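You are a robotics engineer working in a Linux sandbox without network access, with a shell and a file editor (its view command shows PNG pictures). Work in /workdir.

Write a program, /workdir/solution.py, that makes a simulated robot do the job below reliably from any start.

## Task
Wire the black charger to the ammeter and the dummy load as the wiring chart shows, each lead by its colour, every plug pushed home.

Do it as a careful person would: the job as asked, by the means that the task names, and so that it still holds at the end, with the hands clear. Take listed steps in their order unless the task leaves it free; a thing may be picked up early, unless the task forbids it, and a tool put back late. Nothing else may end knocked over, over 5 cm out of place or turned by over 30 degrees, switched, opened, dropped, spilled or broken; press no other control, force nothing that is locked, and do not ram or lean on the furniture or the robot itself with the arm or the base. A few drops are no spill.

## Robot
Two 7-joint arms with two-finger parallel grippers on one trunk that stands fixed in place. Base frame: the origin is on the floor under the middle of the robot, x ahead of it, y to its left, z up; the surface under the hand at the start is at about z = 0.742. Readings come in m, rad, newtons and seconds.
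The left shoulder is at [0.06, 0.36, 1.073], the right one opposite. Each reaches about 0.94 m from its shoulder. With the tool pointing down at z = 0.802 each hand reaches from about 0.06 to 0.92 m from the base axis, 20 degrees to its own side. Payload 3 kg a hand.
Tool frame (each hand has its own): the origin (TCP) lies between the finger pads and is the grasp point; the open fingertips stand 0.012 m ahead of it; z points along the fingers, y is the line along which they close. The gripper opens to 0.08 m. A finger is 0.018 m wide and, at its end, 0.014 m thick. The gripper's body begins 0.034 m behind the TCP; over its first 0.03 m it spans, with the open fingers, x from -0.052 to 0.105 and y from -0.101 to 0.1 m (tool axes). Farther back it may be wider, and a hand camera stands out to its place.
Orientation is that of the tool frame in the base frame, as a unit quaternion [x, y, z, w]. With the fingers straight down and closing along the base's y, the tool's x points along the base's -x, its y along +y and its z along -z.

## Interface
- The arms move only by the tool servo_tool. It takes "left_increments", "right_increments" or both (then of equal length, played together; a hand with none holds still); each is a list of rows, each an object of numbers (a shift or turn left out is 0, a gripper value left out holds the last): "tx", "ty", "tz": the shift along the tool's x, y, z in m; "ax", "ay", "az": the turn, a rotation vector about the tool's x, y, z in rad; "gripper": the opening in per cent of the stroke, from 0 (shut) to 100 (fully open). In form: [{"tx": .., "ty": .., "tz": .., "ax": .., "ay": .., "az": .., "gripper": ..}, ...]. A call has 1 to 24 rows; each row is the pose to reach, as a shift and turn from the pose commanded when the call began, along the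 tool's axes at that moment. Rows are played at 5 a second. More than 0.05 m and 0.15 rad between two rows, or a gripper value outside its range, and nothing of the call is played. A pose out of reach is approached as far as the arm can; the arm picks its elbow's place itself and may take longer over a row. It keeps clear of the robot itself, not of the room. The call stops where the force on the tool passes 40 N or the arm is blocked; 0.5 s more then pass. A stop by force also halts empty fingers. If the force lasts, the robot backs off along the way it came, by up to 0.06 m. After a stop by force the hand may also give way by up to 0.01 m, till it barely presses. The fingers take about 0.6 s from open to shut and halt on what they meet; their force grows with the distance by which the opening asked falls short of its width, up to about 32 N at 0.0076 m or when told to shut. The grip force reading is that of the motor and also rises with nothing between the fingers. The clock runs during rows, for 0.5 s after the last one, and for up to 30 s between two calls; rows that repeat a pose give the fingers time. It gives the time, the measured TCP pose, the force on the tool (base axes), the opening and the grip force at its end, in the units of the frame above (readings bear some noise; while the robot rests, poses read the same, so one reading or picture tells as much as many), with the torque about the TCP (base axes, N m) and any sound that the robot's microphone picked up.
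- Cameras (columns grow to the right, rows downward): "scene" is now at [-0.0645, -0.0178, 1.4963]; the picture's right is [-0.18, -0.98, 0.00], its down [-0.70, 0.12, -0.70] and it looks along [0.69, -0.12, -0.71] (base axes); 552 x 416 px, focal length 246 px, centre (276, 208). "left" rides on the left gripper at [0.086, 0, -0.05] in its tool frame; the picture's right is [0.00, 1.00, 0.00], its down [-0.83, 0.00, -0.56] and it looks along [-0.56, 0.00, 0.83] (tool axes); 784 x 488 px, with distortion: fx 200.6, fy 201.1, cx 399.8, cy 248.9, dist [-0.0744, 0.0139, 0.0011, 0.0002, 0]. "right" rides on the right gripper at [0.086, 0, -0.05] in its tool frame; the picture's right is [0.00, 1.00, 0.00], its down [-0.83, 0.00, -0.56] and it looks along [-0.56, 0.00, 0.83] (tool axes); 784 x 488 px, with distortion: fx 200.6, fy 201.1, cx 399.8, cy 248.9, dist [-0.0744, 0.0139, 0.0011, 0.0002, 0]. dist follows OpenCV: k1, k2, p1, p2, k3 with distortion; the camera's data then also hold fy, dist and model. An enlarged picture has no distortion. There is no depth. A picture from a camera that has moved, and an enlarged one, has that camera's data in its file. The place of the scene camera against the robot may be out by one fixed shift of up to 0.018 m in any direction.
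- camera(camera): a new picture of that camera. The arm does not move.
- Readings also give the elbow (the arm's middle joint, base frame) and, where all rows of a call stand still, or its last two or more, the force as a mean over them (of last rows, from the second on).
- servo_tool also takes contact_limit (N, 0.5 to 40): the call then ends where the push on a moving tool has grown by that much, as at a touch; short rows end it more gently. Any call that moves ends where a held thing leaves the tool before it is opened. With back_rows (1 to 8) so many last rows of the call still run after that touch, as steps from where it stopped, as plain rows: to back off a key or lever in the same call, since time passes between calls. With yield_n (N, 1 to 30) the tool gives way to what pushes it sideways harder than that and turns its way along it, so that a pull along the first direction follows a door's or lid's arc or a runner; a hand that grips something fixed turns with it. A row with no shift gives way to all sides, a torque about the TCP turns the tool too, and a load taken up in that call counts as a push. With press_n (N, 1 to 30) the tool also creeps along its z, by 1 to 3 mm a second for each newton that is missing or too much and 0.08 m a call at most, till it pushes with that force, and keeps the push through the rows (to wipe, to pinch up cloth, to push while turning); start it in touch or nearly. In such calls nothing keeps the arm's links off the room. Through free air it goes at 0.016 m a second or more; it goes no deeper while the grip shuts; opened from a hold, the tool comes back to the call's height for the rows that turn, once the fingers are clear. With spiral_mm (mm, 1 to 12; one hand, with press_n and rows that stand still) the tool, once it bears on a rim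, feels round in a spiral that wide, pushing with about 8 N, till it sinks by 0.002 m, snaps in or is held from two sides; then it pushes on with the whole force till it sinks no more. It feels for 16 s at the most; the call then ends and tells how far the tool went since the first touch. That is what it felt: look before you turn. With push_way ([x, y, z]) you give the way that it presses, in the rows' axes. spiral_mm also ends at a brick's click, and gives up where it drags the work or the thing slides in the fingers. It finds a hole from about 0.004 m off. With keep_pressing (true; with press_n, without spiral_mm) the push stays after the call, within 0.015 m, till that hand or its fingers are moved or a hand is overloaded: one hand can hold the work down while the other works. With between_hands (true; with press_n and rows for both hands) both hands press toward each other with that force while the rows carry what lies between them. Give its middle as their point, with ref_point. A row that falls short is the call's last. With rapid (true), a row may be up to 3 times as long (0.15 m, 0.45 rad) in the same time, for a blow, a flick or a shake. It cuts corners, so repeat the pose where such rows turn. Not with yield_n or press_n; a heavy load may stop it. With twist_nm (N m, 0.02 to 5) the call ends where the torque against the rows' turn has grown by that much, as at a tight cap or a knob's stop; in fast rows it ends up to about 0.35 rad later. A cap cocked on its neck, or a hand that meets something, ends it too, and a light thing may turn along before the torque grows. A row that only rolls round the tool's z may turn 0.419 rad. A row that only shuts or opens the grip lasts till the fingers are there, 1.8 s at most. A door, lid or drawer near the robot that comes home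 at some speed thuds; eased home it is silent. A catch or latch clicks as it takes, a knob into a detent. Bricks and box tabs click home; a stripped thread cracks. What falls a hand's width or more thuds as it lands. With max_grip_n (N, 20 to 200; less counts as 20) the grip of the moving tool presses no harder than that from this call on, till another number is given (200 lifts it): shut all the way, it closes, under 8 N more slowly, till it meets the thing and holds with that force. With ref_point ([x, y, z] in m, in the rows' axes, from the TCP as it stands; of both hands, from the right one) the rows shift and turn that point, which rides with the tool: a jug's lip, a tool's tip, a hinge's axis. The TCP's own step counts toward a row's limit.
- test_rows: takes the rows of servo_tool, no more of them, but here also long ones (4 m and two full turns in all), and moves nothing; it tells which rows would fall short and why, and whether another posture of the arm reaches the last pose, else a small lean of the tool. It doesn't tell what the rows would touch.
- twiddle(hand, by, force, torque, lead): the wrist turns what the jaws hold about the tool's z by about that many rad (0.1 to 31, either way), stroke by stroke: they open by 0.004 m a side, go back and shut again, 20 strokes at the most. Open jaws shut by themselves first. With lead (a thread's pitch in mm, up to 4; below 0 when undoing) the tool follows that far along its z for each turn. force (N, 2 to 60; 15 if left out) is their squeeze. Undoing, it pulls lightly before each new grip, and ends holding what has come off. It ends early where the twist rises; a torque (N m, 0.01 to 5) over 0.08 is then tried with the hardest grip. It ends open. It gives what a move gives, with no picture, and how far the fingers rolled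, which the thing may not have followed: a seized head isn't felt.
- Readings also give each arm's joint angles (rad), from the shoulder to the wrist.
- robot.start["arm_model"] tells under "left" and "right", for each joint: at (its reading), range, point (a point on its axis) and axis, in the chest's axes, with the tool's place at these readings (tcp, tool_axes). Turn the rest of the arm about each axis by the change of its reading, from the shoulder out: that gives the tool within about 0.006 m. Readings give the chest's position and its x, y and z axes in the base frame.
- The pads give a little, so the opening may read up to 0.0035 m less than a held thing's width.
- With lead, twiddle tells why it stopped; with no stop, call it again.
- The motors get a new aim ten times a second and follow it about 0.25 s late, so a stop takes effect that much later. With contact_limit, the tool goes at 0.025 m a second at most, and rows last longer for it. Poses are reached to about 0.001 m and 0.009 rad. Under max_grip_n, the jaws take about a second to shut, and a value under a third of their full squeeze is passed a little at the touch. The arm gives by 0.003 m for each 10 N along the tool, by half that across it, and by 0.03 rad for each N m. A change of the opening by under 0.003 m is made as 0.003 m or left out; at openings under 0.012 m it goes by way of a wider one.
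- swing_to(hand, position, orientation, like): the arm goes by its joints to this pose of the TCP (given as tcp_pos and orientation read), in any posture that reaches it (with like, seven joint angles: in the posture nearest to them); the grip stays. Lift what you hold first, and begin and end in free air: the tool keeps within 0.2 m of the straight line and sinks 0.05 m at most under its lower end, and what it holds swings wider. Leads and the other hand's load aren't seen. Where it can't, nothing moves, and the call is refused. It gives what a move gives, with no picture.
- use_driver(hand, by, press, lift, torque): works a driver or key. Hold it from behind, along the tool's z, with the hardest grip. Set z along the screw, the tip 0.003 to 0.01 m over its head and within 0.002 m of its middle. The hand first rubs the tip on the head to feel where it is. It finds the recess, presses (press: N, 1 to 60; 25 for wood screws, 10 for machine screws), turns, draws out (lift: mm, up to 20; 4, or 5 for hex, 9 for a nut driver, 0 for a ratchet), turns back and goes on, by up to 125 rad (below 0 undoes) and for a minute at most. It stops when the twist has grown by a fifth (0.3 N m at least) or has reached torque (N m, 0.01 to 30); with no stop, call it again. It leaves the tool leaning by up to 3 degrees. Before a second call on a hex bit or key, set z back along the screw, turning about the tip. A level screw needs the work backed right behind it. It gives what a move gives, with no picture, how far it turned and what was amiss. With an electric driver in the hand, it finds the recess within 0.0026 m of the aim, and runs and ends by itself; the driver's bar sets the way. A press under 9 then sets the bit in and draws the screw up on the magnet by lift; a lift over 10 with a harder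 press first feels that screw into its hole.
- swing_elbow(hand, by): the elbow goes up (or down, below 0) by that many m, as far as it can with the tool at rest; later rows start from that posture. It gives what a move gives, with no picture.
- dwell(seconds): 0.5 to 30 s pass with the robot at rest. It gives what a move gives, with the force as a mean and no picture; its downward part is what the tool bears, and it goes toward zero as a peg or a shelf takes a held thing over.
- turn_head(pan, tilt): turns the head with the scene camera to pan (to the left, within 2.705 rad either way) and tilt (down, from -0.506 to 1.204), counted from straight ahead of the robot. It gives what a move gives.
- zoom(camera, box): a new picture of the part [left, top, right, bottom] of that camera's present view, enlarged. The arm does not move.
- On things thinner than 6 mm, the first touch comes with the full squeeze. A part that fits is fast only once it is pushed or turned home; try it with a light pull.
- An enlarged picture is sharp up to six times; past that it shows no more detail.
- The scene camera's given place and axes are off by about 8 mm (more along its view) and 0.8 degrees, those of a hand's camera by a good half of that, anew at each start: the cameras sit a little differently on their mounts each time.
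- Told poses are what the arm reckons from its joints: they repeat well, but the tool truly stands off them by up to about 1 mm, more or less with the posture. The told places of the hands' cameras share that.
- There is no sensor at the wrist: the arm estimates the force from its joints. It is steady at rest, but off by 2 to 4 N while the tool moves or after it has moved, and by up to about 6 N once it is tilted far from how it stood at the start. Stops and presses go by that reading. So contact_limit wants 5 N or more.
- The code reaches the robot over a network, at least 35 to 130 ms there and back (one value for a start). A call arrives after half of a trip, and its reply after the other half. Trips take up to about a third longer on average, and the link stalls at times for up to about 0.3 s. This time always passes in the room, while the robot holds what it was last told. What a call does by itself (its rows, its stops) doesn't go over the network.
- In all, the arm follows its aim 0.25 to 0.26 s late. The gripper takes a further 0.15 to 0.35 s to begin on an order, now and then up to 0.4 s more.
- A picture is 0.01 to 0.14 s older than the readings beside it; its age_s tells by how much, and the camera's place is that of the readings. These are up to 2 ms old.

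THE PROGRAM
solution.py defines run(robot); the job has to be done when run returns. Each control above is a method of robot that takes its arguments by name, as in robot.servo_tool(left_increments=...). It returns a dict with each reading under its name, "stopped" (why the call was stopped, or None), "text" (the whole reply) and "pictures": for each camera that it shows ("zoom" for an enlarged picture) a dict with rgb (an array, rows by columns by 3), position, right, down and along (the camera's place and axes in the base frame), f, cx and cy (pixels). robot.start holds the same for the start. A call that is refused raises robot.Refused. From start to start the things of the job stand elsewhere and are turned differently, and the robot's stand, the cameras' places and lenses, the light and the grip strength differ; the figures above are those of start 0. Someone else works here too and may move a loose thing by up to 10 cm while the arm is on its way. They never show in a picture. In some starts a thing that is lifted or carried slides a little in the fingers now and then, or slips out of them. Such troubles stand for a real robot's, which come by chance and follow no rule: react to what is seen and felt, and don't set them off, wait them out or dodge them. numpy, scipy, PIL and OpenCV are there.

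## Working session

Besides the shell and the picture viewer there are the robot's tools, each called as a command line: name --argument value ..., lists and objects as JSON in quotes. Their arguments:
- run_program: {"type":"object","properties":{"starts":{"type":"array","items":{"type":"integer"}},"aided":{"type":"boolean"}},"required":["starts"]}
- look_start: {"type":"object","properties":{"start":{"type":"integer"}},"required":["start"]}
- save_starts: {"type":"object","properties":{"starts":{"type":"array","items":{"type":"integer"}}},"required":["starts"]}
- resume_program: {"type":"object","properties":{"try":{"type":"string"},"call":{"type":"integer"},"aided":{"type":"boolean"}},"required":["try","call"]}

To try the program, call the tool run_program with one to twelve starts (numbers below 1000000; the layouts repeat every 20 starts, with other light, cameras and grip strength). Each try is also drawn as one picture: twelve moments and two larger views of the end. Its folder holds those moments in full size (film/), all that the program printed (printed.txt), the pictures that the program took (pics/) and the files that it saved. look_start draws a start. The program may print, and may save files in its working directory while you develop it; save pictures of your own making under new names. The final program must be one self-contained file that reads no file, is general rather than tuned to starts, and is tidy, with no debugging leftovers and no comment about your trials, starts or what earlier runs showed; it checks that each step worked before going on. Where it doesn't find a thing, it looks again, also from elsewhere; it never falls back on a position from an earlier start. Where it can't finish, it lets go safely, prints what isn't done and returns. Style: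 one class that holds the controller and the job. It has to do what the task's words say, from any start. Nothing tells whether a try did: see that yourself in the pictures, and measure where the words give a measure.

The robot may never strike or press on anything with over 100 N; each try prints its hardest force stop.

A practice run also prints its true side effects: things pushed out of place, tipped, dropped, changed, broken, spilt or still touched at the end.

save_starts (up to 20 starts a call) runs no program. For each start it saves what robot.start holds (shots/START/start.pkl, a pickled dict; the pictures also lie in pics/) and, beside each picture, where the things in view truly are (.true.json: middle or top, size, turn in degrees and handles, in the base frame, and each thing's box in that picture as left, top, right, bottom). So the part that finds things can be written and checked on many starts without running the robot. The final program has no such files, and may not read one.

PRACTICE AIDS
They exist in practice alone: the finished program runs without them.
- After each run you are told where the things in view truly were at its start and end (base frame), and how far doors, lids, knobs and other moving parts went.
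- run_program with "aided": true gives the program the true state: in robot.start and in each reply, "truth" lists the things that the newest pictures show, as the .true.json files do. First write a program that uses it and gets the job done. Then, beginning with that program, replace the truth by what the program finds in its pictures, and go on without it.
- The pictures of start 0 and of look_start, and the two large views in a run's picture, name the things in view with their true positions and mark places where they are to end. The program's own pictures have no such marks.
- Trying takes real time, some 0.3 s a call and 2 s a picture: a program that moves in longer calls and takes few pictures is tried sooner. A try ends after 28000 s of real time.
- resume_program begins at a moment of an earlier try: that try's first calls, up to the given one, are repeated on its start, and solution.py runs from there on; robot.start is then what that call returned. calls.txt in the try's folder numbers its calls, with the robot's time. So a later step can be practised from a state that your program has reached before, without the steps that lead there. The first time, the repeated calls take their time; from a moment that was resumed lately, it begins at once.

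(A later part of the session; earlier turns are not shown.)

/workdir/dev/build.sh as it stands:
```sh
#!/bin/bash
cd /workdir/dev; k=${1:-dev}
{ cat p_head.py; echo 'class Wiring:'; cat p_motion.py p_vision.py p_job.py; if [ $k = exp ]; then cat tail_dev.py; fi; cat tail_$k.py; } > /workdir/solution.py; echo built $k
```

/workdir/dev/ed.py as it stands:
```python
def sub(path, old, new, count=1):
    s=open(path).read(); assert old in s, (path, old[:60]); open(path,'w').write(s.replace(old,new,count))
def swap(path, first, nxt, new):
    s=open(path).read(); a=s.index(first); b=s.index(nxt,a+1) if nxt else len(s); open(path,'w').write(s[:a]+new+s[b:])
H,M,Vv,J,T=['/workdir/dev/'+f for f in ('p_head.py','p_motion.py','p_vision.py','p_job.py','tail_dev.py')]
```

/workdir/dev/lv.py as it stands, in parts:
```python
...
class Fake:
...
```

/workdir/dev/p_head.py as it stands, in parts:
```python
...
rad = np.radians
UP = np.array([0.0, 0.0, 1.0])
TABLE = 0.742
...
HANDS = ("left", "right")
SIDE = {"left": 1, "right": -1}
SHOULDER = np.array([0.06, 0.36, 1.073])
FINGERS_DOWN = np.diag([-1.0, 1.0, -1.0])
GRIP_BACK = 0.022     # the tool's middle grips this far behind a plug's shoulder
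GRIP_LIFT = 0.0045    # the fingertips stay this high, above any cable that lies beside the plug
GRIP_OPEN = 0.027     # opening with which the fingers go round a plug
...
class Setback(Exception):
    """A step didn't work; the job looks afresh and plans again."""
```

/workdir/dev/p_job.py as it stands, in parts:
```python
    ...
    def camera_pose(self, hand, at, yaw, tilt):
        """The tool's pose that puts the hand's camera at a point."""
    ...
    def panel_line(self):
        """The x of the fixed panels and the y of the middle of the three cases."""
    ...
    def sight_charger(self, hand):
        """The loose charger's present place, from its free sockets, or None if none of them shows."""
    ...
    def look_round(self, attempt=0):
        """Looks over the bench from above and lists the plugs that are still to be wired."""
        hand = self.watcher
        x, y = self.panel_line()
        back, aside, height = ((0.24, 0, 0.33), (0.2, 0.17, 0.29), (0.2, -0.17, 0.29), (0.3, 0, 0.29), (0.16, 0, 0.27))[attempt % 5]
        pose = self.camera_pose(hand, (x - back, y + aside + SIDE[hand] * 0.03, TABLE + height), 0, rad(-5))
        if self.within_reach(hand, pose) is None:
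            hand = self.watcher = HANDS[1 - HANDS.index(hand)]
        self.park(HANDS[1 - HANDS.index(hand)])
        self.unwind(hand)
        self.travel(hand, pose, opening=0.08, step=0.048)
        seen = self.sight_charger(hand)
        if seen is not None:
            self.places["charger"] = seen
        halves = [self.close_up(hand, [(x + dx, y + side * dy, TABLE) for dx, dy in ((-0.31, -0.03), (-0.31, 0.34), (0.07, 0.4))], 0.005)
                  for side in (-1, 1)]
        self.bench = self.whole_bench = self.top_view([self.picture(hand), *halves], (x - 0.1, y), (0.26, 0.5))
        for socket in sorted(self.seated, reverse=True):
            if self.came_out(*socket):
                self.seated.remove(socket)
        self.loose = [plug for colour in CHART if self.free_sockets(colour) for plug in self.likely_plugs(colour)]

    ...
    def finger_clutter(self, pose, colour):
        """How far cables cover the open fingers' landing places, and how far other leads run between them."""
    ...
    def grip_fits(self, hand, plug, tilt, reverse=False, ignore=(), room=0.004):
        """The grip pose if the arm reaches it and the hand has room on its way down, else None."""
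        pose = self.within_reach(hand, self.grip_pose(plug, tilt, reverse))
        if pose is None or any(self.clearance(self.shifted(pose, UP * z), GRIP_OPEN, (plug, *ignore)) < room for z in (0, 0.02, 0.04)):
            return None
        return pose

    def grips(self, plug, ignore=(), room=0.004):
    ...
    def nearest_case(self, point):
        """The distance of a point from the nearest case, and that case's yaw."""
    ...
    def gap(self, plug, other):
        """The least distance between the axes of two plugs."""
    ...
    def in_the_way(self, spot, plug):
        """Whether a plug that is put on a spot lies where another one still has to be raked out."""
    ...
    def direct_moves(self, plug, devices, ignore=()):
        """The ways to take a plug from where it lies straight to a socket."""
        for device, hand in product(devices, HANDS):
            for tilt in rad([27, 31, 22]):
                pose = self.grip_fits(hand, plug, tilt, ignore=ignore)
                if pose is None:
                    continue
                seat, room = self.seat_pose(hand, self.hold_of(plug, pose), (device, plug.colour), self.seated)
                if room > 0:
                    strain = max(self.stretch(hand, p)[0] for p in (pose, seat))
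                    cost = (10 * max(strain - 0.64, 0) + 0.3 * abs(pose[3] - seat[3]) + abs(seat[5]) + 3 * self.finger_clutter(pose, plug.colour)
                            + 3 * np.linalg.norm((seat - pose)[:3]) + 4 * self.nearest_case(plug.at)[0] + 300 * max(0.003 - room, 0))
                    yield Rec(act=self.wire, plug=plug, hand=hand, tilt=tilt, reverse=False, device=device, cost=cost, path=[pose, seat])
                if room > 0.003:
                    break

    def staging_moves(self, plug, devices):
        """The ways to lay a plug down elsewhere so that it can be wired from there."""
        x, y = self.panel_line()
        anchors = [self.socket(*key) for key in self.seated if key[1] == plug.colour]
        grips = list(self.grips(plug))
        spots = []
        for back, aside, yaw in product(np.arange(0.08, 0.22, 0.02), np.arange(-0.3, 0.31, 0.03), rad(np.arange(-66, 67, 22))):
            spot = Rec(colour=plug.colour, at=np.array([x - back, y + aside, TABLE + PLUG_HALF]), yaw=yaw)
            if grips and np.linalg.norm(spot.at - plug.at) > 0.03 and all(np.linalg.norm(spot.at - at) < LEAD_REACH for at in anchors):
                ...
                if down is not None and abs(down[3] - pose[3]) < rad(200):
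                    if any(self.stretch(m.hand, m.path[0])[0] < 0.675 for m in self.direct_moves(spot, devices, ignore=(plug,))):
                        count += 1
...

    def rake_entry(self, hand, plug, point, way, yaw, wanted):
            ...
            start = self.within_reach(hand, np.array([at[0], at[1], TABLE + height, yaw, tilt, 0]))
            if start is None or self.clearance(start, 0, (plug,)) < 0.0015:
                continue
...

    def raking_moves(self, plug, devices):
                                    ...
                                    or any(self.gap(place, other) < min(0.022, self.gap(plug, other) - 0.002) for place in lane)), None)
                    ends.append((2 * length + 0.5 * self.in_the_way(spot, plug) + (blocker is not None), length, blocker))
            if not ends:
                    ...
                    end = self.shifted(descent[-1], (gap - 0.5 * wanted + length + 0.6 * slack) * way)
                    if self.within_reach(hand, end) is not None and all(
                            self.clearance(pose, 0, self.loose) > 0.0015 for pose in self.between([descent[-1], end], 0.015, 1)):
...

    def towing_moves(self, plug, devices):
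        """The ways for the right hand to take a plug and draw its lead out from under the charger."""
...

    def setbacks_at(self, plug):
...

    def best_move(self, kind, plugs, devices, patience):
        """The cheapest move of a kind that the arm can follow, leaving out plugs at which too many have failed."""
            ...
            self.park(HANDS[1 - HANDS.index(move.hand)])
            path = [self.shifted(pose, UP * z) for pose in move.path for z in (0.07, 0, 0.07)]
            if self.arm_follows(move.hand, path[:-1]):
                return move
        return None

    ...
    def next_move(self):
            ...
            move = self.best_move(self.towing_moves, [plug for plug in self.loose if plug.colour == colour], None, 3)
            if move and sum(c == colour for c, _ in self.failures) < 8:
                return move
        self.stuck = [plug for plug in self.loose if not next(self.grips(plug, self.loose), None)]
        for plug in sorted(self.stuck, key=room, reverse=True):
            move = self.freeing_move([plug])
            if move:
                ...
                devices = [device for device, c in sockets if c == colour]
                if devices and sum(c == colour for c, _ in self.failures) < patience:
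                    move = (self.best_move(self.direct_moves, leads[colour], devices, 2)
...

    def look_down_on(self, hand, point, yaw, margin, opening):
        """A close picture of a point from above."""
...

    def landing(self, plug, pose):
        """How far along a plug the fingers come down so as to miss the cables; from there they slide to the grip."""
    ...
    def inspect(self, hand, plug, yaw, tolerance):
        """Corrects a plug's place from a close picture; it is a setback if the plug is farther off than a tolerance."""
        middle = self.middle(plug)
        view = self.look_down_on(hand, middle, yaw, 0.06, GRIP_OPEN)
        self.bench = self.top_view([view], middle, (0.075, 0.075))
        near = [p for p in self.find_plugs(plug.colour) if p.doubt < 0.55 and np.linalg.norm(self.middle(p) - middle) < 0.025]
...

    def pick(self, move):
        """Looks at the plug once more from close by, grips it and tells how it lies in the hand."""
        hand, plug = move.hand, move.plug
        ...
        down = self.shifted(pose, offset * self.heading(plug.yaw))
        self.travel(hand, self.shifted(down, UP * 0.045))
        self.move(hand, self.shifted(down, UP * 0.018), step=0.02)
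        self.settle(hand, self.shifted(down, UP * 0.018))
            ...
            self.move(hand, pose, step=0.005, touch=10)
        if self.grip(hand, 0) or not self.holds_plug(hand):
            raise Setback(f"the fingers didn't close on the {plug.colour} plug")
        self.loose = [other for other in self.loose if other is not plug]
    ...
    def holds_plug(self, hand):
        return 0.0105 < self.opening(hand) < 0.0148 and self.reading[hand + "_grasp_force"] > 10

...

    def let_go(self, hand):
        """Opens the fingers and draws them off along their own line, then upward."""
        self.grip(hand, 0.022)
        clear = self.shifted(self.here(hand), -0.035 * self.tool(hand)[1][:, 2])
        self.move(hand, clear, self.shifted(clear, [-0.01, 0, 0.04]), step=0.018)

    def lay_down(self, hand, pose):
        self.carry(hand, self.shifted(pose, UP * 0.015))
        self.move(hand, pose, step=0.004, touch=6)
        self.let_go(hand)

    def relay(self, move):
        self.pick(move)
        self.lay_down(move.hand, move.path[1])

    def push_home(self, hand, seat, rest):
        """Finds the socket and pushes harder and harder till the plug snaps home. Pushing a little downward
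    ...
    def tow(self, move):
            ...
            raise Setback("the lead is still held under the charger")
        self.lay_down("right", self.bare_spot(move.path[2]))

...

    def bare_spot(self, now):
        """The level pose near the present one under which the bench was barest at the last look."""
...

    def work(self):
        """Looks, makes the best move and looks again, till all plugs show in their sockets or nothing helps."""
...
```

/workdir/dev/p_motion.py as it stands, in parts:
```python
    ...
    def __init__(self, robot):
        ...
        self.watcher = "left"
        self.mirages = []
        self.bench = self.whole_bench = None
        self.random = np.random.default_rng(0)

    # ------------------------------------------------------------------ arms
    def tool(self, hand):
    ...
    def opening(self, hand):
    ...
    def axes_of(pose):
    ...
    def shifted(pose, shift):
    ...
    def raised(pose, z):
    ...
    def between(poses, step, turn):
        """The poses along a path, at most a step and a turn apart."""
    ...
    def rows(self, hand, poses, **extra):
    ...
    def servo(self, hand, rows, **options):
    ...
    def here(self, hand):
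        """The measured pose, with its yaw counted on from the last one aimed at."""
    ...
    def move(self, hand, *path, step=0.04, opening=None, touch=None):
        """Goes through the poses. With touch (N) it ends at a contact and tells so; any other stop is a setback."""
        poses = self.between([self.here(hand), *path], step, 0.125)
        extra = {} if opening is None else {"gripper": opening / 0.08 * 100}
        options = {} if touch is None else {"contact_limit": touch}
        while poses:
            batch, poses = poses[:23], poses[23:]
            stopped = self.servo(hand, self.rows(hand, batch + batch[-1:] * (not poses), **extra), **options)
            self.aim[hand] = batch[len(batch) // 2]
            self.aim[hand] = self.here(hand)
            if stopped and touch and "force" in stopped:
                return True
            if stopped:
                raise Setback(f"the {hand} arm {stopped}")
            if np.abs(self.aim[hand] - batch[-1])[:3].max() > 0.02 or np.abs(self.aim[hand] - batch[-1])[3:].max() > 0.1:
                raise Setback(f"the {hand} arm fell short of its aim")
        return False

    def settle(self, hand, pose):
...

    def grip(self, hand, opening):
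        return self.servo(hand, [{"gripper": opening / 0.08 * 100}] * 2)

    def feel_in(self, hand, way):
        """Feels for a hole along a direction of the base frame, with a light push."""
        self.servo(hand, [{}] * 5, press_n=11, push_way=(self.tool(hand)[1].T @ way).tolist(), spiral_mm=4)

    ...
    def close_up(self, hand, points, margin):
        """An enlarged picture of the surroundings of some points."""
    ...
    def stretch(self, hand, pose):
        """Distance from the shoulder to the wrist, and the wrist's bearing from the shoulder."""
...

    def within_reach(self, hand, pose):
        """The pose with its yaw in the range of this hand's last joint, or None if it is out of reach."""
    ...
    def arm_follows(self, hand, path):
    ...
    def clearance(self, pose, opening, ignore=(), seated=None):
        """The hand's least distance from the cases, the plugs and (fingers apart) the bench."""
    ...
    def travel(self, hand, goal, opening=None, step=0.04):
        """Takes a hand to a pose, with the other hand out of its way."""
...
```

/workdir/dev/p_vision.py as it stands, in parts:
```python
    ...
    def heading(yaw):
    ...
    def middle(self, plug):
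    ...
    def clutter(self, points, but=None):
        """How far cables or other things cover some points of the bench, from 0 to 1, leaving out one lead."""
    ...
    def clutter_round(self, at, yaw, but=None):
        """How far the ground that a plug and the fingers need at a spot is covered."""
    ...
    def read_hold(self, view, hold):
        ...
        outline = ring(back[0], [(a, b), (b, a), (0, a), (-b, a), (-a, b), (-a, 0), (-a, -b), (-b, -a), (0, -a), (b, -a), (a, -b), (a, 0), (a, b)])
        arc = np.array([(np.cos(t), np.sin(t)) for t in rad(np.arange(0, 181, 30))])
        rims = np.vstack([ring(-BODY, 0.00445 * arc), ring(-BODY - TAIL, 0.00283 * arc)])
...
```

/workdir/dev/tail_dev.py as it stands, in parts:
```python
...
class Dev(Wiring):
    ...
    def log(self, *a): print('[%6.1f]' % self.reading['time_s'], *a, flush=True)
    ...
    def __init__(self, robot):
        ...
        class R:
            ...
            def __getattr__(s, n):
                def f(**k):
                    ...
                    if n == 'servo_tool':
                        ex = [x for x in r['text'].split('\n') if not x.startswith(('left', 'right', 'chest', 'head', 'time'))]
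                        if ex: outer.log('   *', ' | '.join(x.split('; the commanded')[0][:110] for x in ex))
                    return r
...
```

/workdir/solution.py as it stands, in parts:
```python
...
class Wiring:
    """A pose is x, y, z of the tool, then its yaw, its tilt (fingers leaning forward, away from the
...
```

```bash
cd /workdir/dev; python3 - <<'E'
from ed import *
# --- motion
sub(M,'''        self.mirages = []
''','''        self.mirages = []
        self.covered = None
        self.snagged = set()
''')
swap(M,'''        """Goes through the poses. With touch''','''            if np.abs(self.aim[hand] - batch[-1])''','''        """Goes through the poses. With touch (N) it ends at a contact and tells so; any other stop is a setback.
        A hand that has run into something goes gently till it has been seen to be free."""
        poses = self.between([self.here(hand), *path], step, 0.125)
        extra = {} if opening is None else {"gripper": opening / 0.08 * 100}
        options = {"contact_limit": touch or 14} if touch or hand in self.snagged else {}
        while poses:
            batch, poses = poses[:23], poses[23:]
            stopped = self.servo(hand, self.rows(hand, batch + batch[-1:] * (not poses), **extra), **options)
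            self.aim[hand] = batch[len(batch) // 2]
            self.aim[hand] = self.here(hand)
            if stopped and "force" in stopped:
                if touch:
                    return True
                self.snagged.add(hand)
            if stopped:
                raise Setback(f"the {hand} arm {stopped}")
''')
sub(M,'''    def within_reach(self, hand, pose):''','''    def cramp(self, hand, pose):
        """How near a pose comes to folding the elbow right up or bending the wrist right back, from 0 to 1 and beyond."""
        length, bearing = self.stretch(hand, pose)
        along = self.axes_of(pose)[:, 2]
        pitch = np.arctan2(-along[2], along @ self.heading(bearing))
        drop = SHOULDER[2] - pose[2] + 0.207 * along[2] + 0.088 * np.cos(pitch)
        forearm = np.arcsin(min(drop / length, 1)) + np.arccos(min((length ** 2 + 0.0476) / (0.7856 * length), 1)) + 0.211
        return max(0, (0.32 - length) / 0.06, (forearm - pitch - 0.15) / 0.37)

    def within_reach(self, hand, pose):''')
# --- job
sub(J,'''        seen = self.sight_charger(hand)
        if seen is not None:
            self.places["charger"] = seen
        halves''','''        self.snagged.clear()
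        seen = self.sight_charger(hand)
        if seen is not None:
            self.places["charger"] = seen
        halves''')
sub(J,'''        if pose is None or any(self.clearance(self.shifted(pose, UP * z), GRIP_OPEN, (plug, *ignore)) < room for z in (0, 0.02, 0.04)):
            return None
        return pose
''','''        if pose is None or self.cramp(hand, pose) > 1:
            return None
        return pose if all(self.clearance(self.shifted(pose, UP * z), GRIP_OPEN, (plug, *ignore)) >= room for z in (0, 0.02, 0.04)) else None
''')
sub(J,'''+ 4 * self.nearest_case(plug.at)[0] + 300 * max(0.003 - room, 0))''','''+ 4 * self.nearest_case(plug.at)[0] + 300 * max(0.003 - room, 0)
                            + 1.5 * self.cramp(hand, pose) + self.cramp(hand, seat))''')
sub(J,'''                    if any(self.stretch(m.hand, m.path[0])[0] < 0.675 for m in self.direct_moves(spot, devices, ignore=(plug,))):''',
'''                    if any(self.stretch(m.hand, m.path[0])[0] < 0.675 and self.cramp(m.hand, m.path[0]) < 0.4
                           for m in self.direct_moves(spot, devices, ignore=(plug,))):''')
sub(J,'''            if start is None or self.clearance(start, 0, (plug,)) < 0.0015:''','''            if start is None or self.cramp(hand, start) > 1 or self.clearance(start, 0, (plug,)) < 0.0015:''')
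sub(J,'''                    ends.append((2 * length + 0.5 * self.in_the_way(spot, plug) + (blocker is not None), length, blocker))''',
'''                    cost = 2 * length + 0.5 * self.in_the_way(spot, plug) + 3 * self.clutter_round(spot.at, spot.yaw, but=plug.colour)
                    ends.append((cost + (blocker is not None), length, blocker))''')
swap(J,'''                    if self.within_reach(hand, end) is not None and all(''','''    def towing_moves(''','''                    lane = self.between([descent[-1], end], 0.015, 1)
                    if (end[0] > self.panel_line()[0] - 0.26 and self.within_reach(hand, end) is not None and self.cramp(hand, end) < 1
                            and all(self.clearance(pose, 0, self.loose) > 0.0015 for pose in lane)):
                        ground = descent[-1][:3] + np.mgrid[-0.008:0.009:0.002, -0.014:0.015:0.002, 0:1].reshape(3, -1).T
                        sweeps = any(np.linalg.norm((pose[:3] - self.middle(other))[:2]) < 0.03 for pose in lane for other in others)
                        yield Rec(act=self.rake, plug=plug, hand=hand, path=[descent[-1], end], descent=descent, blocker=blocker,
                                  cost=cost + 0.15 * abs(turn - np.pi) + 3 * slack + 0.6 * (1 - gap / wanted) + self.clutter(ground)
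                                  + 0.5 * sweeps + self.stretch(hand, descent[-1])[0] + 0.25 * self.setbacks_at(plug) * self.random.random())

''')
sub(J,'''    def best_move(self, kind''','''    def setbacks_with(self, colour):
        return sum(c == colour for c, _ in self.failures)

    def best_move(self, kind''')
sub(J,'''            path = [self.shifted(pose, UP * z) for pose in move.path for z in (0.07, 0, 0.07)]
            if self.arm_follows(move.hand, path[:-1]):
''','''            path = [self.shifted(pose, s * (UP - self.heading(pose[3]))) for pose in move.path for s in (0.06, 0, 0.06)]
            view = None if move.act == self.rake else self.viewpoint(move.hand, move.plug, move.path[0][3])
            if self.arm_follows(move.hand, path[:-1] if view is None else [view, *path[1:-1]]):
''')
sub(J,"if move and sum(c == colour for c, _ in self.failures) < 8:","if move and self.setbacks_with(colour) < 8:")
sub(J,"if devices and sum(c == colour for c, _ in self.failures) < patience:","if devices and self.setbacks_with(colour) < patience:")
sub(J,'''        for plug in sorted(self.stuck, key=room, reverse=True):
''','''        covered = [plug for plug in self.loose if self.covered and self.gap(plug, self.covered) < 0.006]
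        self.covered = None
        for plug in covered + sorted(self.stuck, key=room, reverse=True):
''')
swap(J,'''    def look_down_on(''','''    def landing(''','''    def viewpoint(self, hand, plug, yaw):
        """The pose for a close picture of a plug from above, or None."""
        pose = self.camera_pose(hand, self.middle(plug) + 0.17 * UP, yaw, rad(-5))
        for _ in range(12):
            if self.within_reach(hand, pose) is not None and self.clearance(pose, GRIP_OPEN) > 0.015:
                return self.within_reach(hand, pose)
            pose = self.shifted(pose, [-0.015, SIDE[hand] * 0.008, 0.003])
        return None

''')
sub(J,'''        middle = self.middle(plug)
        view = self.look_down_on(hand, middle, yaw, 0.06, GRIP_OPEN)
''','''        middle, pose = self.middle(plug), self.viewpoint(hand, plug, yaw)
        if pose is None:
            raise Setback(f"there is no view of the {plug.colour} plug from above")
        self.travel(hand, pose, opening=GRIP_OPEN)
        view = self.close_up(hand, middle, 0.06)
''')
sub(J,'''        self.travel(hand, self.shifted(down, UP * 0.045))
''','''        if self.finger_clutter(down, plug.colour) > 0.22 and not self.setbacks_at(plug) and self.setbacks_with(plug.colour) < 4:
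            self.covered = plug
            raise Setback(f"other leads lie over the {plug.colour} plug")
        self.travel(hand, self.shifted(down, UP * 0.045))
''')
sub(J,'''        if self.grip(hand, 0) or not self.holds_plug(hand):
''','''        stopped = self.grip(hand, 0)
        pinches_cable = self.opening(hand) > ON_CHAMFERS and self.finger_clutter(pose, plug.colour) > 0.12
        if stopped or pinches_cable or not self.holds_plug(hand):
''')
sub(J,"return 0.0105 < self.opening(hand) < 0.0148 and","return 0.0105 < self.opening(hand) < 0.0175 and")
swap(J,'''    def let_go(self, hand):''','''    def lay_down(''','''    def let_go(self, hand):
        """Opens the fingers, draws them off along their own line and lifts them slowly, so that a cable between
        them slides off. While one holds on, the hand goes down again and tries it turned."""
        self.grip(hand, 0.022)
        clear = self.shifted(self.here(hand), -0.035 * self.tool(hand)[1][:, 2])
        with suppress(Setback):
            self.move(hand, clear, self.shifted(clear, [-0.015, 0, 0.03]), step=0.018, touch=12)
        low = self.here(hand)
        with suppress(Setback):
            for turn in rad([0, 70, -70]):
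                if turn:
                    self.move(hand, np.array([low[0] - 0.03, low[1], TABLE + 0.135, low[3] + turn, 0, 0]), step=0.02, touch=14)
                if not self.move(hand, self.raised(self.here(hand), max(low[2], TABLE + 0.22)), step=0.02, opening=0.06, touch=10):
                    return

''')
swap(J,'''    def bare_spot(self, now):''','''    def work(self):''','''    def bare_spot(self, hand, near):
        """A level pose for laying a plug down, near a given one, where the bench was barest at the last look."""
        self.bench = self.whole_bench

        def cost(pose):
            return (8 * self.clutter_round(pose[:3] + GRIP_BACK * self.heading(pose[3]), pose[3]) + self.cramp(hand, pose)
                    + 2 * np.linalg.norm((pose - near)[:2]) + 0.1 * self.random.random())

        spots = sorted((np.array([self.panel_line()[0] - back, near[1] + aside, TABLE + 0.019, *near[3:5], 0.0])
                        for back, aside in product(np.arange(0.12, 0.23, 0.02), np.arange(-0.09, 0.091, 0.03))), key=cost)
        return next((spot for spot in spots[:20] if self.arm_follows(hand, [self.raised(spot, self.here(hand)[2]), spot])), spots[0])

    def recover(self):
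        """Puts down whatever a hand still holds and lifts both hands clear."""
        for hand in HANDS:
            now = self.here(hand)
            if 0.002 < self.opening(hand) < 0.02 and now[2] > TABLE + 0.025:
                spot = self.bare_spot(hand, now)
                with suppress(*self.troubles):
                    self.move(hand, self.raised(spot, now[2]), step=0.02, touch=12)
                with suppress(*self.troubles):
                    self.move(hand, self.raised(self.here(hand), spot[2]) * [1, 1, 1, 1, 1, 0], step=0.004, touch=6)
            elif hand not in self.snagged and (now[2] > TABLE + 0.16 or now[2] > TABLE + 0.1 and self.opening(hand) > 0.025):
                continue
            with suppress(*self.troubles):
                self.let_go(hand)

''')
sub(J,'self.lay_down("right", self.bare_spot(move.path[2]))','self.lay_down("right", self.bare_spot("right", move.path[2]))')
sub(H,'''GRIP_BACK = 0.022 ''','''ON_CHAMFERS = 0.0138  # with a wider opening the fingers hold a plug by its chamfers
GRIP_BACK = 0.022 ''')
sub(Vv,'''        arc = np.array([(np.cos(t)''','''        outline = outline @ Rotation.from_euler("X", rad(45) * (view.opening > ON_CHAMFERS)).as_matrix()
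        arc = np.array([(np.cos(t)''')
sub(T,'''    def pick(self, move):
''','''    def grip(self, hand, opening):
        r = super().grip(hand, opening)
        if opening == 0 and not 0.0115 < self.opening(hand) < 0.013: self.log('  WIDTH', self.opening(hand), self.reading[hand + '_grasp_force'], self.here(hand)[:3])
        return r
    def pick(self, move):
''')
sub(T,'''.split('; the commanded')[0][:110] for x in ex))''','''.split('; the commanded')[0][:110] for x in ex), '@' + next(f.name for f in traceback.extract_stack()[::-1] if f.name not in ('f', 'servo', 'move', 'nudge', 'lean')))''')
sub(T,"x.startswith(('left', 'right', 'chest', 'head', 'time'))","x.startswith(('left', 'right', 'chest', 'head', 'time', 'stops so far'))")
E
grep -n "np.arccos\|def cramp" -A0 p_motion.py; cd ..; dev/build.sh dev; cd dev; python3 - <<'E'
from lv import *
j=Wiring(Fake(0))
for h,p in (('left',[0.435,0.166,0.784,-33.5,26.7,0]),('left',[0.355,0.257,0.758,0,12,0]),('right',[0.534,-0.244,0.797,0,27,0]),('right',[0.362,-0.256,0.76,73,27,0]),('left',[0.566,0.197,0.797,0,27,0]),('right',[0.427,-0.205,0.76,122,27,0]),('right',[0.265,-0.175,0.76,96,27,0])):
    p=np.array(p,float); p[3:]=rad(p[3:]); print(h,p[:2],round(j.cramp(h,p),2),round(j.stretch(h,p)[0],3))
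E
python3 t_plan.py 018_start18:0 018_start18:9 018_start18:12 018_start16:0 018_start16:2 016_start13:0 018_start14:0
```

```text
155:    def cramp(self, hand, pose):
--
161:        forearm = np.arcsin(min(drop / length, 1)) + np.arccos(min((length ** 2 + 0.0476) / (0.7856 * length), 1)) + 0.211
built dev
left [0.435 0.166] 1.15 0.289
left [0.355 0.257] 1.56 0.226
right [ 0.534 -0.244] 0.66 0.343
right [ 0.362 -0.256] 1.46 0.233
left [0.566 0.197] 0.38 0.385
right [ 0.427 -0.205] 0 0.355
right [ 0.265 -0.175] 2.02 0.199
018_start18:0 stuck [('y', 0.081), ('b', 0.098)] obs [] relay black l  c0.28 [[0.413, -0.194, -86.0, 8.0, 0.0], [0.406, -0.123, -136.0, 8.0, 0.0]] 1.0s
018_start18:9 stuck [] obs [] wire black r charger c1.04 [[0.441, 0.095, 19.0, 27.0, 0.0], [0.564, 0.153, -2.0, 27.0, 0.0]] 0.3s
018_start18:12 stuck [] obs [] wire red r charger c1.58 [[0.415, 0.086, 18.0, 27.0, 0.0], [0.563, 0.113, -2.0, 27.0, -18.0]] 0.2s
018_start16:0 stuck [('y', 0.055), ('y', 0.086), ('b', 0.068), ('b', 0.03)] obs [] rake yellow l  c0.66 [[0.627, 0.051, 18.0, 12.0, 0.0], [0.562, 0.03, 18.0, 12.0, 0.0]] 1.1s
018_start16:2 stuck [] obs [] tow yellow r  c5.34 [[0.537, 0.029, 61.0, 8.0, 0.0], [0.509, -0.437, 70.0, 8.0, 0.0], [0.549, -0.217, 70.0, 8.0, 0.0]] 0.2s
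016_start13:0 stuck [('y', 0.077), ('y', 0.034), ('b', 0.066), ('b', 0.021)] obs [('charger', 'black'), ('charger', 'green')] rake yellow l  c0.65 [[0.607, 0.105, -0.0, 12.0, 0.0], [0.524, 0.106, -0.0, 12.0, 0.0]] 1.1s
018_start14:0 stuck [('b', 0.064)] obs [] relay black l  c0.27 [[0.546, -0.075, -111.0, -20.0, 0.0], [0.554, -0.009, -180.0, -20.0, 0.0]] 1.0s
```

run_program --starts '[18,16,13,14]' --aided true

```text
start 18: the program ran to its end; ended at 715 s after 357 calls; force stops 0; side effects: none; picture: runs/027_start18/film.png
truly, at the start (base frame, m): red test lead middle [0.264, -0.324, 0.742]; red banana plug middle [0.283, -0.175, 0.748], turned 179.0 degrees; red banana plug middle [0.327, -0.187, 0.748], turned -174.0 degrees; black test lead middle [0.453, -0.337, 0.744]; black banana plug middle [0.41, -0.193, 0.748], turned -80.0 degrees; black banana plug middle [0.456, -0.187, 0.748], turned -75.0 degrees; yellow test lead middle [0.466, 0.186, 0.744]; yellow banana plug middle [0.435, 0.063, 0.748], turned -128.0 degrees; yellow banana plug middle [0.472, 0.036, 0.748], turned -122.0 degrees; green test lead middle [0.324, 0.124, 0.744]; green banana plug middle [0.325, -0.026, 0.748], turned -80.0 degrees; green banana plug middle [0.371, -0.019, 0.748], turned -81.0 degrees; tested charger middle [0.713, 0.148, 0.786], turned -92.0 degrees; brown return box left back ear middle [0.493, -0.45, 0.741], turned to 0.0 degrees (shut 90.0, open 0.0); brown return box left lid wing middle [0.559, -0.46, 0.741], turned to 0.0 degrees (shut 90.0, open 0.0); nut spinner middle [0.45, 0.362, 0.757], turned 0.0 degrees
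truly, at the end (base frame, m): red test lead middle [0.337, 0.09, 0.722]; red banana plug middle [0.573, 0.108, 0.784], turned 89.0 degrees; black test lead middle [0.463, -0.038, 0.766]; black banana plug middle [0.575, 0.152, 0.784], turned 107.0 degrees; black banana plug middle [0.542, -0.244, 0.784], turned 169.0 degrees; yellow test lead middle [0.427, -0.048, 0.757]; yellow banana plug middle [0.543, -0.049, 0.784], turned 68.0 degrees; yellow banana plug middle [0.543, -0.156, 0.784], turned 83.0 degrees; green test lead middle [0.462, 0.002, 0.766]; green banana plug middle [0.576, 0.196, 0.784], turned 108.0 degrees; green banana plug middle [0.543, -0.2, 0.784], turned 91.0 degrees; brown return box front wall middle [0.358, -0.55, 0.741], turned to -0.0 degrees (shut 90.0, open 0.0); brown return box wall top middle [0.335, -0.55, 0.741], turned to 0.0 degrees (shut 90.0, open 0.0); blue bus bar middle [0.38, 0.455, 0.755], turned 93.0 degrees; brown return box inner wall middle [0.313, -0.55, 0.741], turned to 0.0 degrees (shut 90.0, open 0.0); brown return box left front ear middle [0.357, -0.45, 0.741], turned to -0.0 degrees (shut 90.0, open 0.0)
truly, parts that move: brown return box left back ear turns from 90 (shut) to 0 (open) degrees: 0 at the start, 0 to 0 on the way, 0 at the end; brown return box left lid wing turns from 90 (shut) to 0 (open) degrees: 0 at the start, 0 to 0 on the way, 0 at the end; brown return box left side turns from 90 (shut) to 0 (open) degrees: -0 at the start, -0 to -0 on the way, -0 at the end; brown return box front wall turns from 90 (shut) to 0 (open) degrees: -0 at the start, -0 to -0 on the way, -0 at the end; brown return box wall top turns from 90 (shut) to 0 (open) degrees: -0 at the start, -0 to -0 on the way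, 0 at the end; brown return box inner wall turns from 90 (shut) to 0 (open) degrees: -0 at the start, -0 to -0 on the way, 0 at the end; brown return box left front ear turns from 90 (shut) to 0 (open) degrees: 0 at the start, 0 to 0 on the way, -0 at the end



























































































































































































































































































































































































































































































































































































































































































































































































































































































































































































































































































































































































































































































































































































































































































































































































































































































































































































































































































































































































































































































































































































































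




































































































































































































































































































































































end

start 16: the program ran to its end; ended at 1138 s after 636 calls; force stops 0; side effects: none; picture: runs/027_start16/film.png
truly, at the start (base frame, m): red test lead middle [0.438, -0.224, 0.743]; red banana plug middle [0.486, -0.081, 0.748], turned -166.0 degrees; red banana plug middle [0.526, -0.102, 0.748], turned -168.0 degrees; black test lead middle [0.636, -0.234, 0.744]; black banana plug middle [0.636, -0.111, 0.748], turned -62.0 degrees; black banana plug middle [0.677, -0.091, 0.748], turned -71.0 degrees; yellow test lead middle [0.645, 0.176, 0.744]; yellow banana plug middle [0.603, 0.031, 0.748], turned -97.0 degrees; yellow banana plug middle [0.649, 0.025, 0.748], turned -98.0 degrees; green test lead middle [0.419, 0.211, 0.741]; green banana plug middle [0.486, 0.076, 0.748], turned -48.0 degrees; green banana plug middle [0.523, 0.103, 0.748], turned 19.0 degrees; tested charger middle [0.776, 0.192, 0.786], turned -72.0 degrees; nut spinner middle [0.599, 0.362, 0.757], turned 0.0 degrees; blue bus bar middle [0.529, 0.455, 0.755], turned 93.0 degrees; red bus bar middle [0.594, 0.455, 0.755], turned -87.0 degrees
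truly, at the end (base frame, m): red test lead middle [0.438, -0.225, 0.743]; red banana plug middle [0.511, -0.1, 0.748], turned 126.0 degrees; red banana plug middle [0.527, -0.102, 0.748], turned -155.0 degrees; black test lead middle [0.569, -0.06, 0.764]; black banana plug middle [0.645, 0.145, 0.784], turned 122.0 degrees; black banana plug middle [0.693, -0.244, 0.784], turned -55.0 degrees; yellow test lead middle [0.554, -0.132, 0.762]; yellow banana plug middle [0.693, -0.156, 0.784], turned -75.0 degrees; yellow banana plug middle [0.693, -0.049, 0.784], turned 41.0 degrees; green test lead middle [0.559, -0.023, 0.764]; green banana plug middle [0.694, -0.2, 0.784], turned 88.0 degrees; green banana plug middle [0.632, 0.187, 0.784], turned -71.0 degrees; brown return box inner wall middle [0.463, -0.55, 0.741], turned to 0.0 degrees (shut 90.0, open 0.0); brown return box wall top middle [0.485, -0.55, 0.741], turned to -0.0 degrees (shut 90.0, open 0.0); brown return box front wall middle [0.508, -0.55, 0.741], turned to -0.0 degrees (shut 90.0, open 0.0); brown return box left front ear middle [0.507, -0.449, 0.741], turned to -0.0 degrees (shut 90.0, open 0.0)
truly, parts that move: brown return box left front ear turns from 90 (shut) to 0 (open) degrees: -0 at the start, -0 to -0 on the way, -0 at the end; brown return box left side turns from 90 (shut) to 0 (open) degrees: 0 at the start, 0 to 0 on the way, 0 at the end; brown return box left back ear turns from 90 (shut) to 0 (open) degrees: 0 at the start, 0 to 0 on the way, 0 at the end; brown return box left lid wing turns from 90 (shut) to 0 (open) degrees: 0 at the start, 0 to 0 on the way, 0 at the end; brown return box inner wall turns from 90 (shut) to 0 (open) degrees: 0 at the start, 0 to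 0 on the way, 0 at the end; brown return box wall top turns from 90 (shut) to 0 (open) degrees: -0 at the start, -0 to -0 on the way, -0 at the end; brown return box front wall turns from 90 (shut) to 0 (open) degrees: -0 at the start, -0 to -0 on the way, -0 at the end
















































































































































































































































































































































































































































































































































































































































































































































































































































































































































































































































































































































































































































































































































































































































































































































































































































































































































































































































































































































































































































































































































































































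















































































































































































































































































































































































end

start 13: the program ran to its end; ended at 885 s after 411 calls; force stops 0; side effects: none; picture: runs/027_start13/film.png
truly, at the start (base frame, m): red test lead middle [0.408, -0.208, 0.744]; red banana plug middle [0.405, -0.058, 0.748], turned -96.0 degrees; red banana plug middle [0.45, -0.064, 0.748], turned -99.0 degrees; black test lead middle [0.58, -0.167, 0.744]; black banana plug middle [0.588, -0.033, 0.748], turned -76.0 degrees; black banana plug middle [0.633, -0.024, 0.748], turned -83.0 degrees; yellow test lead middle [0.67, 0.213, 0.744]; yellow banana plug middle [0.578, 0.094, 0.748], turned -119.0 degrees; yellow banana plug middle [0.618, 0.072, 0.748], turned -119.0 degrees; green test lead middle [0.384, 0.171, 0.744]; green banana plug middle [0.4, 0.021, 0.748], turned -34.0 degrees; green banana plug middle [0.445, 0.033, 0.748], turned -43.0 degrees; brown return box left back ear middle [0.593, -0.4, 0.741], turned to 0.0 degrees (shut 90.0, open 0.0); brown return box left lid wing middle [0.659, -0.41, 0.741], turned to 0.0 degrees (shut 90.0, open 0.0); brown return box left side middle [0.526, -0.399, 0.741], turned to 0.0 degrees (shut 90.0, open 0.0); brown return box left front ear middle [0.457, -0.4, 0.741], turned to -0.0 degrees (shut 90.0, open 0.0)
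truly, at the end (base frame, m): red test lead middle [0.535, 0.076, 0.758]; red banana plug middle [0.707, 0.142, 0.784], turned 99.0 degrees; red banana plug middle [0.642, 0.049, 0.783], turned 123.0 degrees; black test lead middle [0.57, -0.012, 0.759]; black banana plug middle [0.699, 0.186, 0.784], turned 100.0 degrees; black banana plug middle [0.643, -0.194, 0.784], turned 97.0 degrees; yellow test lead middle [0.521, -0.044, 0.756]; yellow banana plug middle [0.643, -0.106, 0.784], turned 75.0 degrees; yellow banana plug middle [0.643, 0.001, 0.783], turned 36.0 degrees; green test lead middle [0.563, 0.041, 0.764]; green banana plug middle [0.643, -0.15, 0.784], turned 89.0 degrees; green banana plug middle [0.693, 0.229, 0.784], turned 100.0 degrees; brown return box inner wall middle [0.414, -0.511, 0.741], turned to 0.0 degrees (shut 90.0, open 0.0); brown return box wall top middle [0.436, -0.511, 0.741], turned to 0.0 degrees (shut 90.0, open 0.0); brown return box front wall middle [0.458, -0.511, 0.741], turned to -0.0 degrees (shut 90.0, open 0.0); blue bus bar middle [0.48, 0.505, 0.755], turned 93.0 degrees
truly, parts that move: brown return box left back ear turns from 90 (shut) to 0 (open) degrees: 0 at the start, 0 to 0 on the way, 0 at the end; brown return box left lid wing turns from 90 (shut) to 0 (open) degrees: 0 at the start, 0 to 0 on the way, 0 at the end; brown return box left side turns from 90 (shut) to 0 (open) degrees: 0 at the start, 0 to 0 on the way, -0 at the end; brown return box left front ear turns from 90 (shut) to 0 (open) degrees: -0 at the start, -0 to -0 on the way, -0 at the end; brown return box inner wall turns from 90 (shut) to 0 (open) degrees: 0 at the start, 0 to 0 on the way, 0 at the end; brown return box wall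 top turns from 90 (shut) to 0 (open) degrees: -0 at the start, -0 to -0 on the way, 0 at the end; brown return box front wall turns from 90 (shut) to 0 (open) degrees: -0 at the start, -0 to -0 on the way, -0 at the end; brown return box right front ear turns from 90 (shut) to 0 (open) degrees: -0 at the start, -0 to -0 on the way, -0 at the end



































































































































































































































































































































































































































































































































































































































































































































































































































































































































































































































































































































































































































































































































































































































































































































































































































































































































































































































































































































































































































































































































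




























































































































































































































































































































































































































































end

start 14: the program ran to its end; ended at 763 s after 414 calls; force stops 3, the hardest at 58 N; side effects: wr charger was pushed out of place; picture: runs/027_start14/film.png
truly, at the start (base frame, m): red test lead middle [0.362, -0.248, 0.739]; red banana plug middle [0.434, -0.116, 0.748], turned -135.0 degrees; red banana plug middle [0.47, -0.144, 0.748], turned 158.0 degrees; black test lead middle [0.518, -0.214, 0.744]; black banana plug middle [0.549, -0.067, 0.748], turned -110.0 degrees; black banana plug middle [0.592, -0.083, 0.748], turned -112.0 degrees; yellow test lead middle [0.558, 0.189, 0.744]; yellow banana plug middle [0.495, 0.052, 0.748], turned -126.0 degrees; yellow banana plug middle [0.539, 0.04, 0.748], turned -106.0 degrees; green test lead middle [0.448, 0.125, 0.744]; green banana plug middle [0.434, -0.017, 0.748], turned -100.0 degrees; green banana plug middle [0.479, -0.026, 0.748], turned -85.0 degrees; brown return box left side middle [0.526, -0.449, 0.741], turned to 0.0 degrees (shut 90.0, open 0.0); brown return box left back ear middle [0.593, -0.449, 0.741], turned to 0.0 degrees (shut 90.0, open 0.0); brown return box left front ear middle [0.457, -0.449, 0.741], turned to -0.0 degrees (shut 90.0, open 0.0); brown return box left lid wing middle [0.659, -0.46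, 0.741], turned to 0.0 degrees (shut 90.0, open 0.0)
truly, at the end (base frame, m): red test lead middle [0.364, -0.25, 0.739]; black test lead middle [0.488, -0.325, 0.771]; black banana plug middle [0.467, -0.23, 0.794], turned -10.0 degrees; black banana plug middle [0.641, -0.244, 0.784], turned 90.0 degrees; yellow test lead middle [0.575, -0.186, 0.77]; yellow banana plug middle [0.643, -0.049, 0.783], turned 81.0 degrees; yellow banana plug middle [0.643, -0.156, 0.784], turned -112.0 degrees; green test lead middle [0.339, -0.164, 0.73]; green banana plug middle [0.424, -0.218, 0.797], turned 175.0 degrees; green banana plug middle [0.453, -0.004, 0.748], turned 178.0 degrees; brown return box inner wall middle [0.413, -0.55, 0.741], turned to 0.0 degrees (shut 90.0, open 0.0); brown return box wall top middle [0.435, -0.55, 0.741], turned to -0.0 degrees (shut 90.0, open 0.0); brown return box front wall middle [0.458, -0.55, 0.741], turned to -0.0 degrees (shut 90.0, open 0.0); brown return box left front ear middle [0.457, -0.449, 0.741], turned to -0.0 degrees (shut 90.0, open 0.0); blue bus bar middle [0.479, 0.455, 0.755], turned 93.0 degrees; brown return box right front ear middle [0.457, -0.65, 0.741], turned to -0.0 degrees (shut 90.0, open 0.0)
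truly, parts that move: brown return box left side turns from 90 (shut) to 0 (open) degrees: 0 at the start, 0 to 0 on the way, 0 at the end; brown return box left back ear turns from 90 (shut) to 0 (open) degrees: 0 at the start, 0 to 0 on the way, 0 at the end; brown return box left front ear turns from 90 (shut) to 0 (open) degrees: -0 at the start, -0 to -0 on the way, -0 at the end; brown return box left lid wing turns from 90 (shut) to 0 (open) degrees: 0 at the start, 0 to 0 on the way, 0 at the end; brown return box inner wall turns from 90 (shut) to 0 (open) degrees: 0 at the start, 0 to 0 on the way, 0 at the end; brown return box wall top turns from 90 (shut) to 0 (open) degrees: -0 at the start, -0 to -0 on the way, -0 at the end; brown return box front wall turns from 90 (shut) to 0 (open) degrees: -0 at the start, -0 to -0 on the way, -0 at the end; brown return box right front ear turns from 90 (shut) to 0 (open) degrees: -0 at the start, -0 to -0 on the way, -0 at the end





















































































































































































































































































































































































































































































































































































































































































































































































































































































































































































































































































































































































































































































































































































































































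










































































































































































































































































































































































































































































































































































































































































































































































































































































































































































































































































































































end
```

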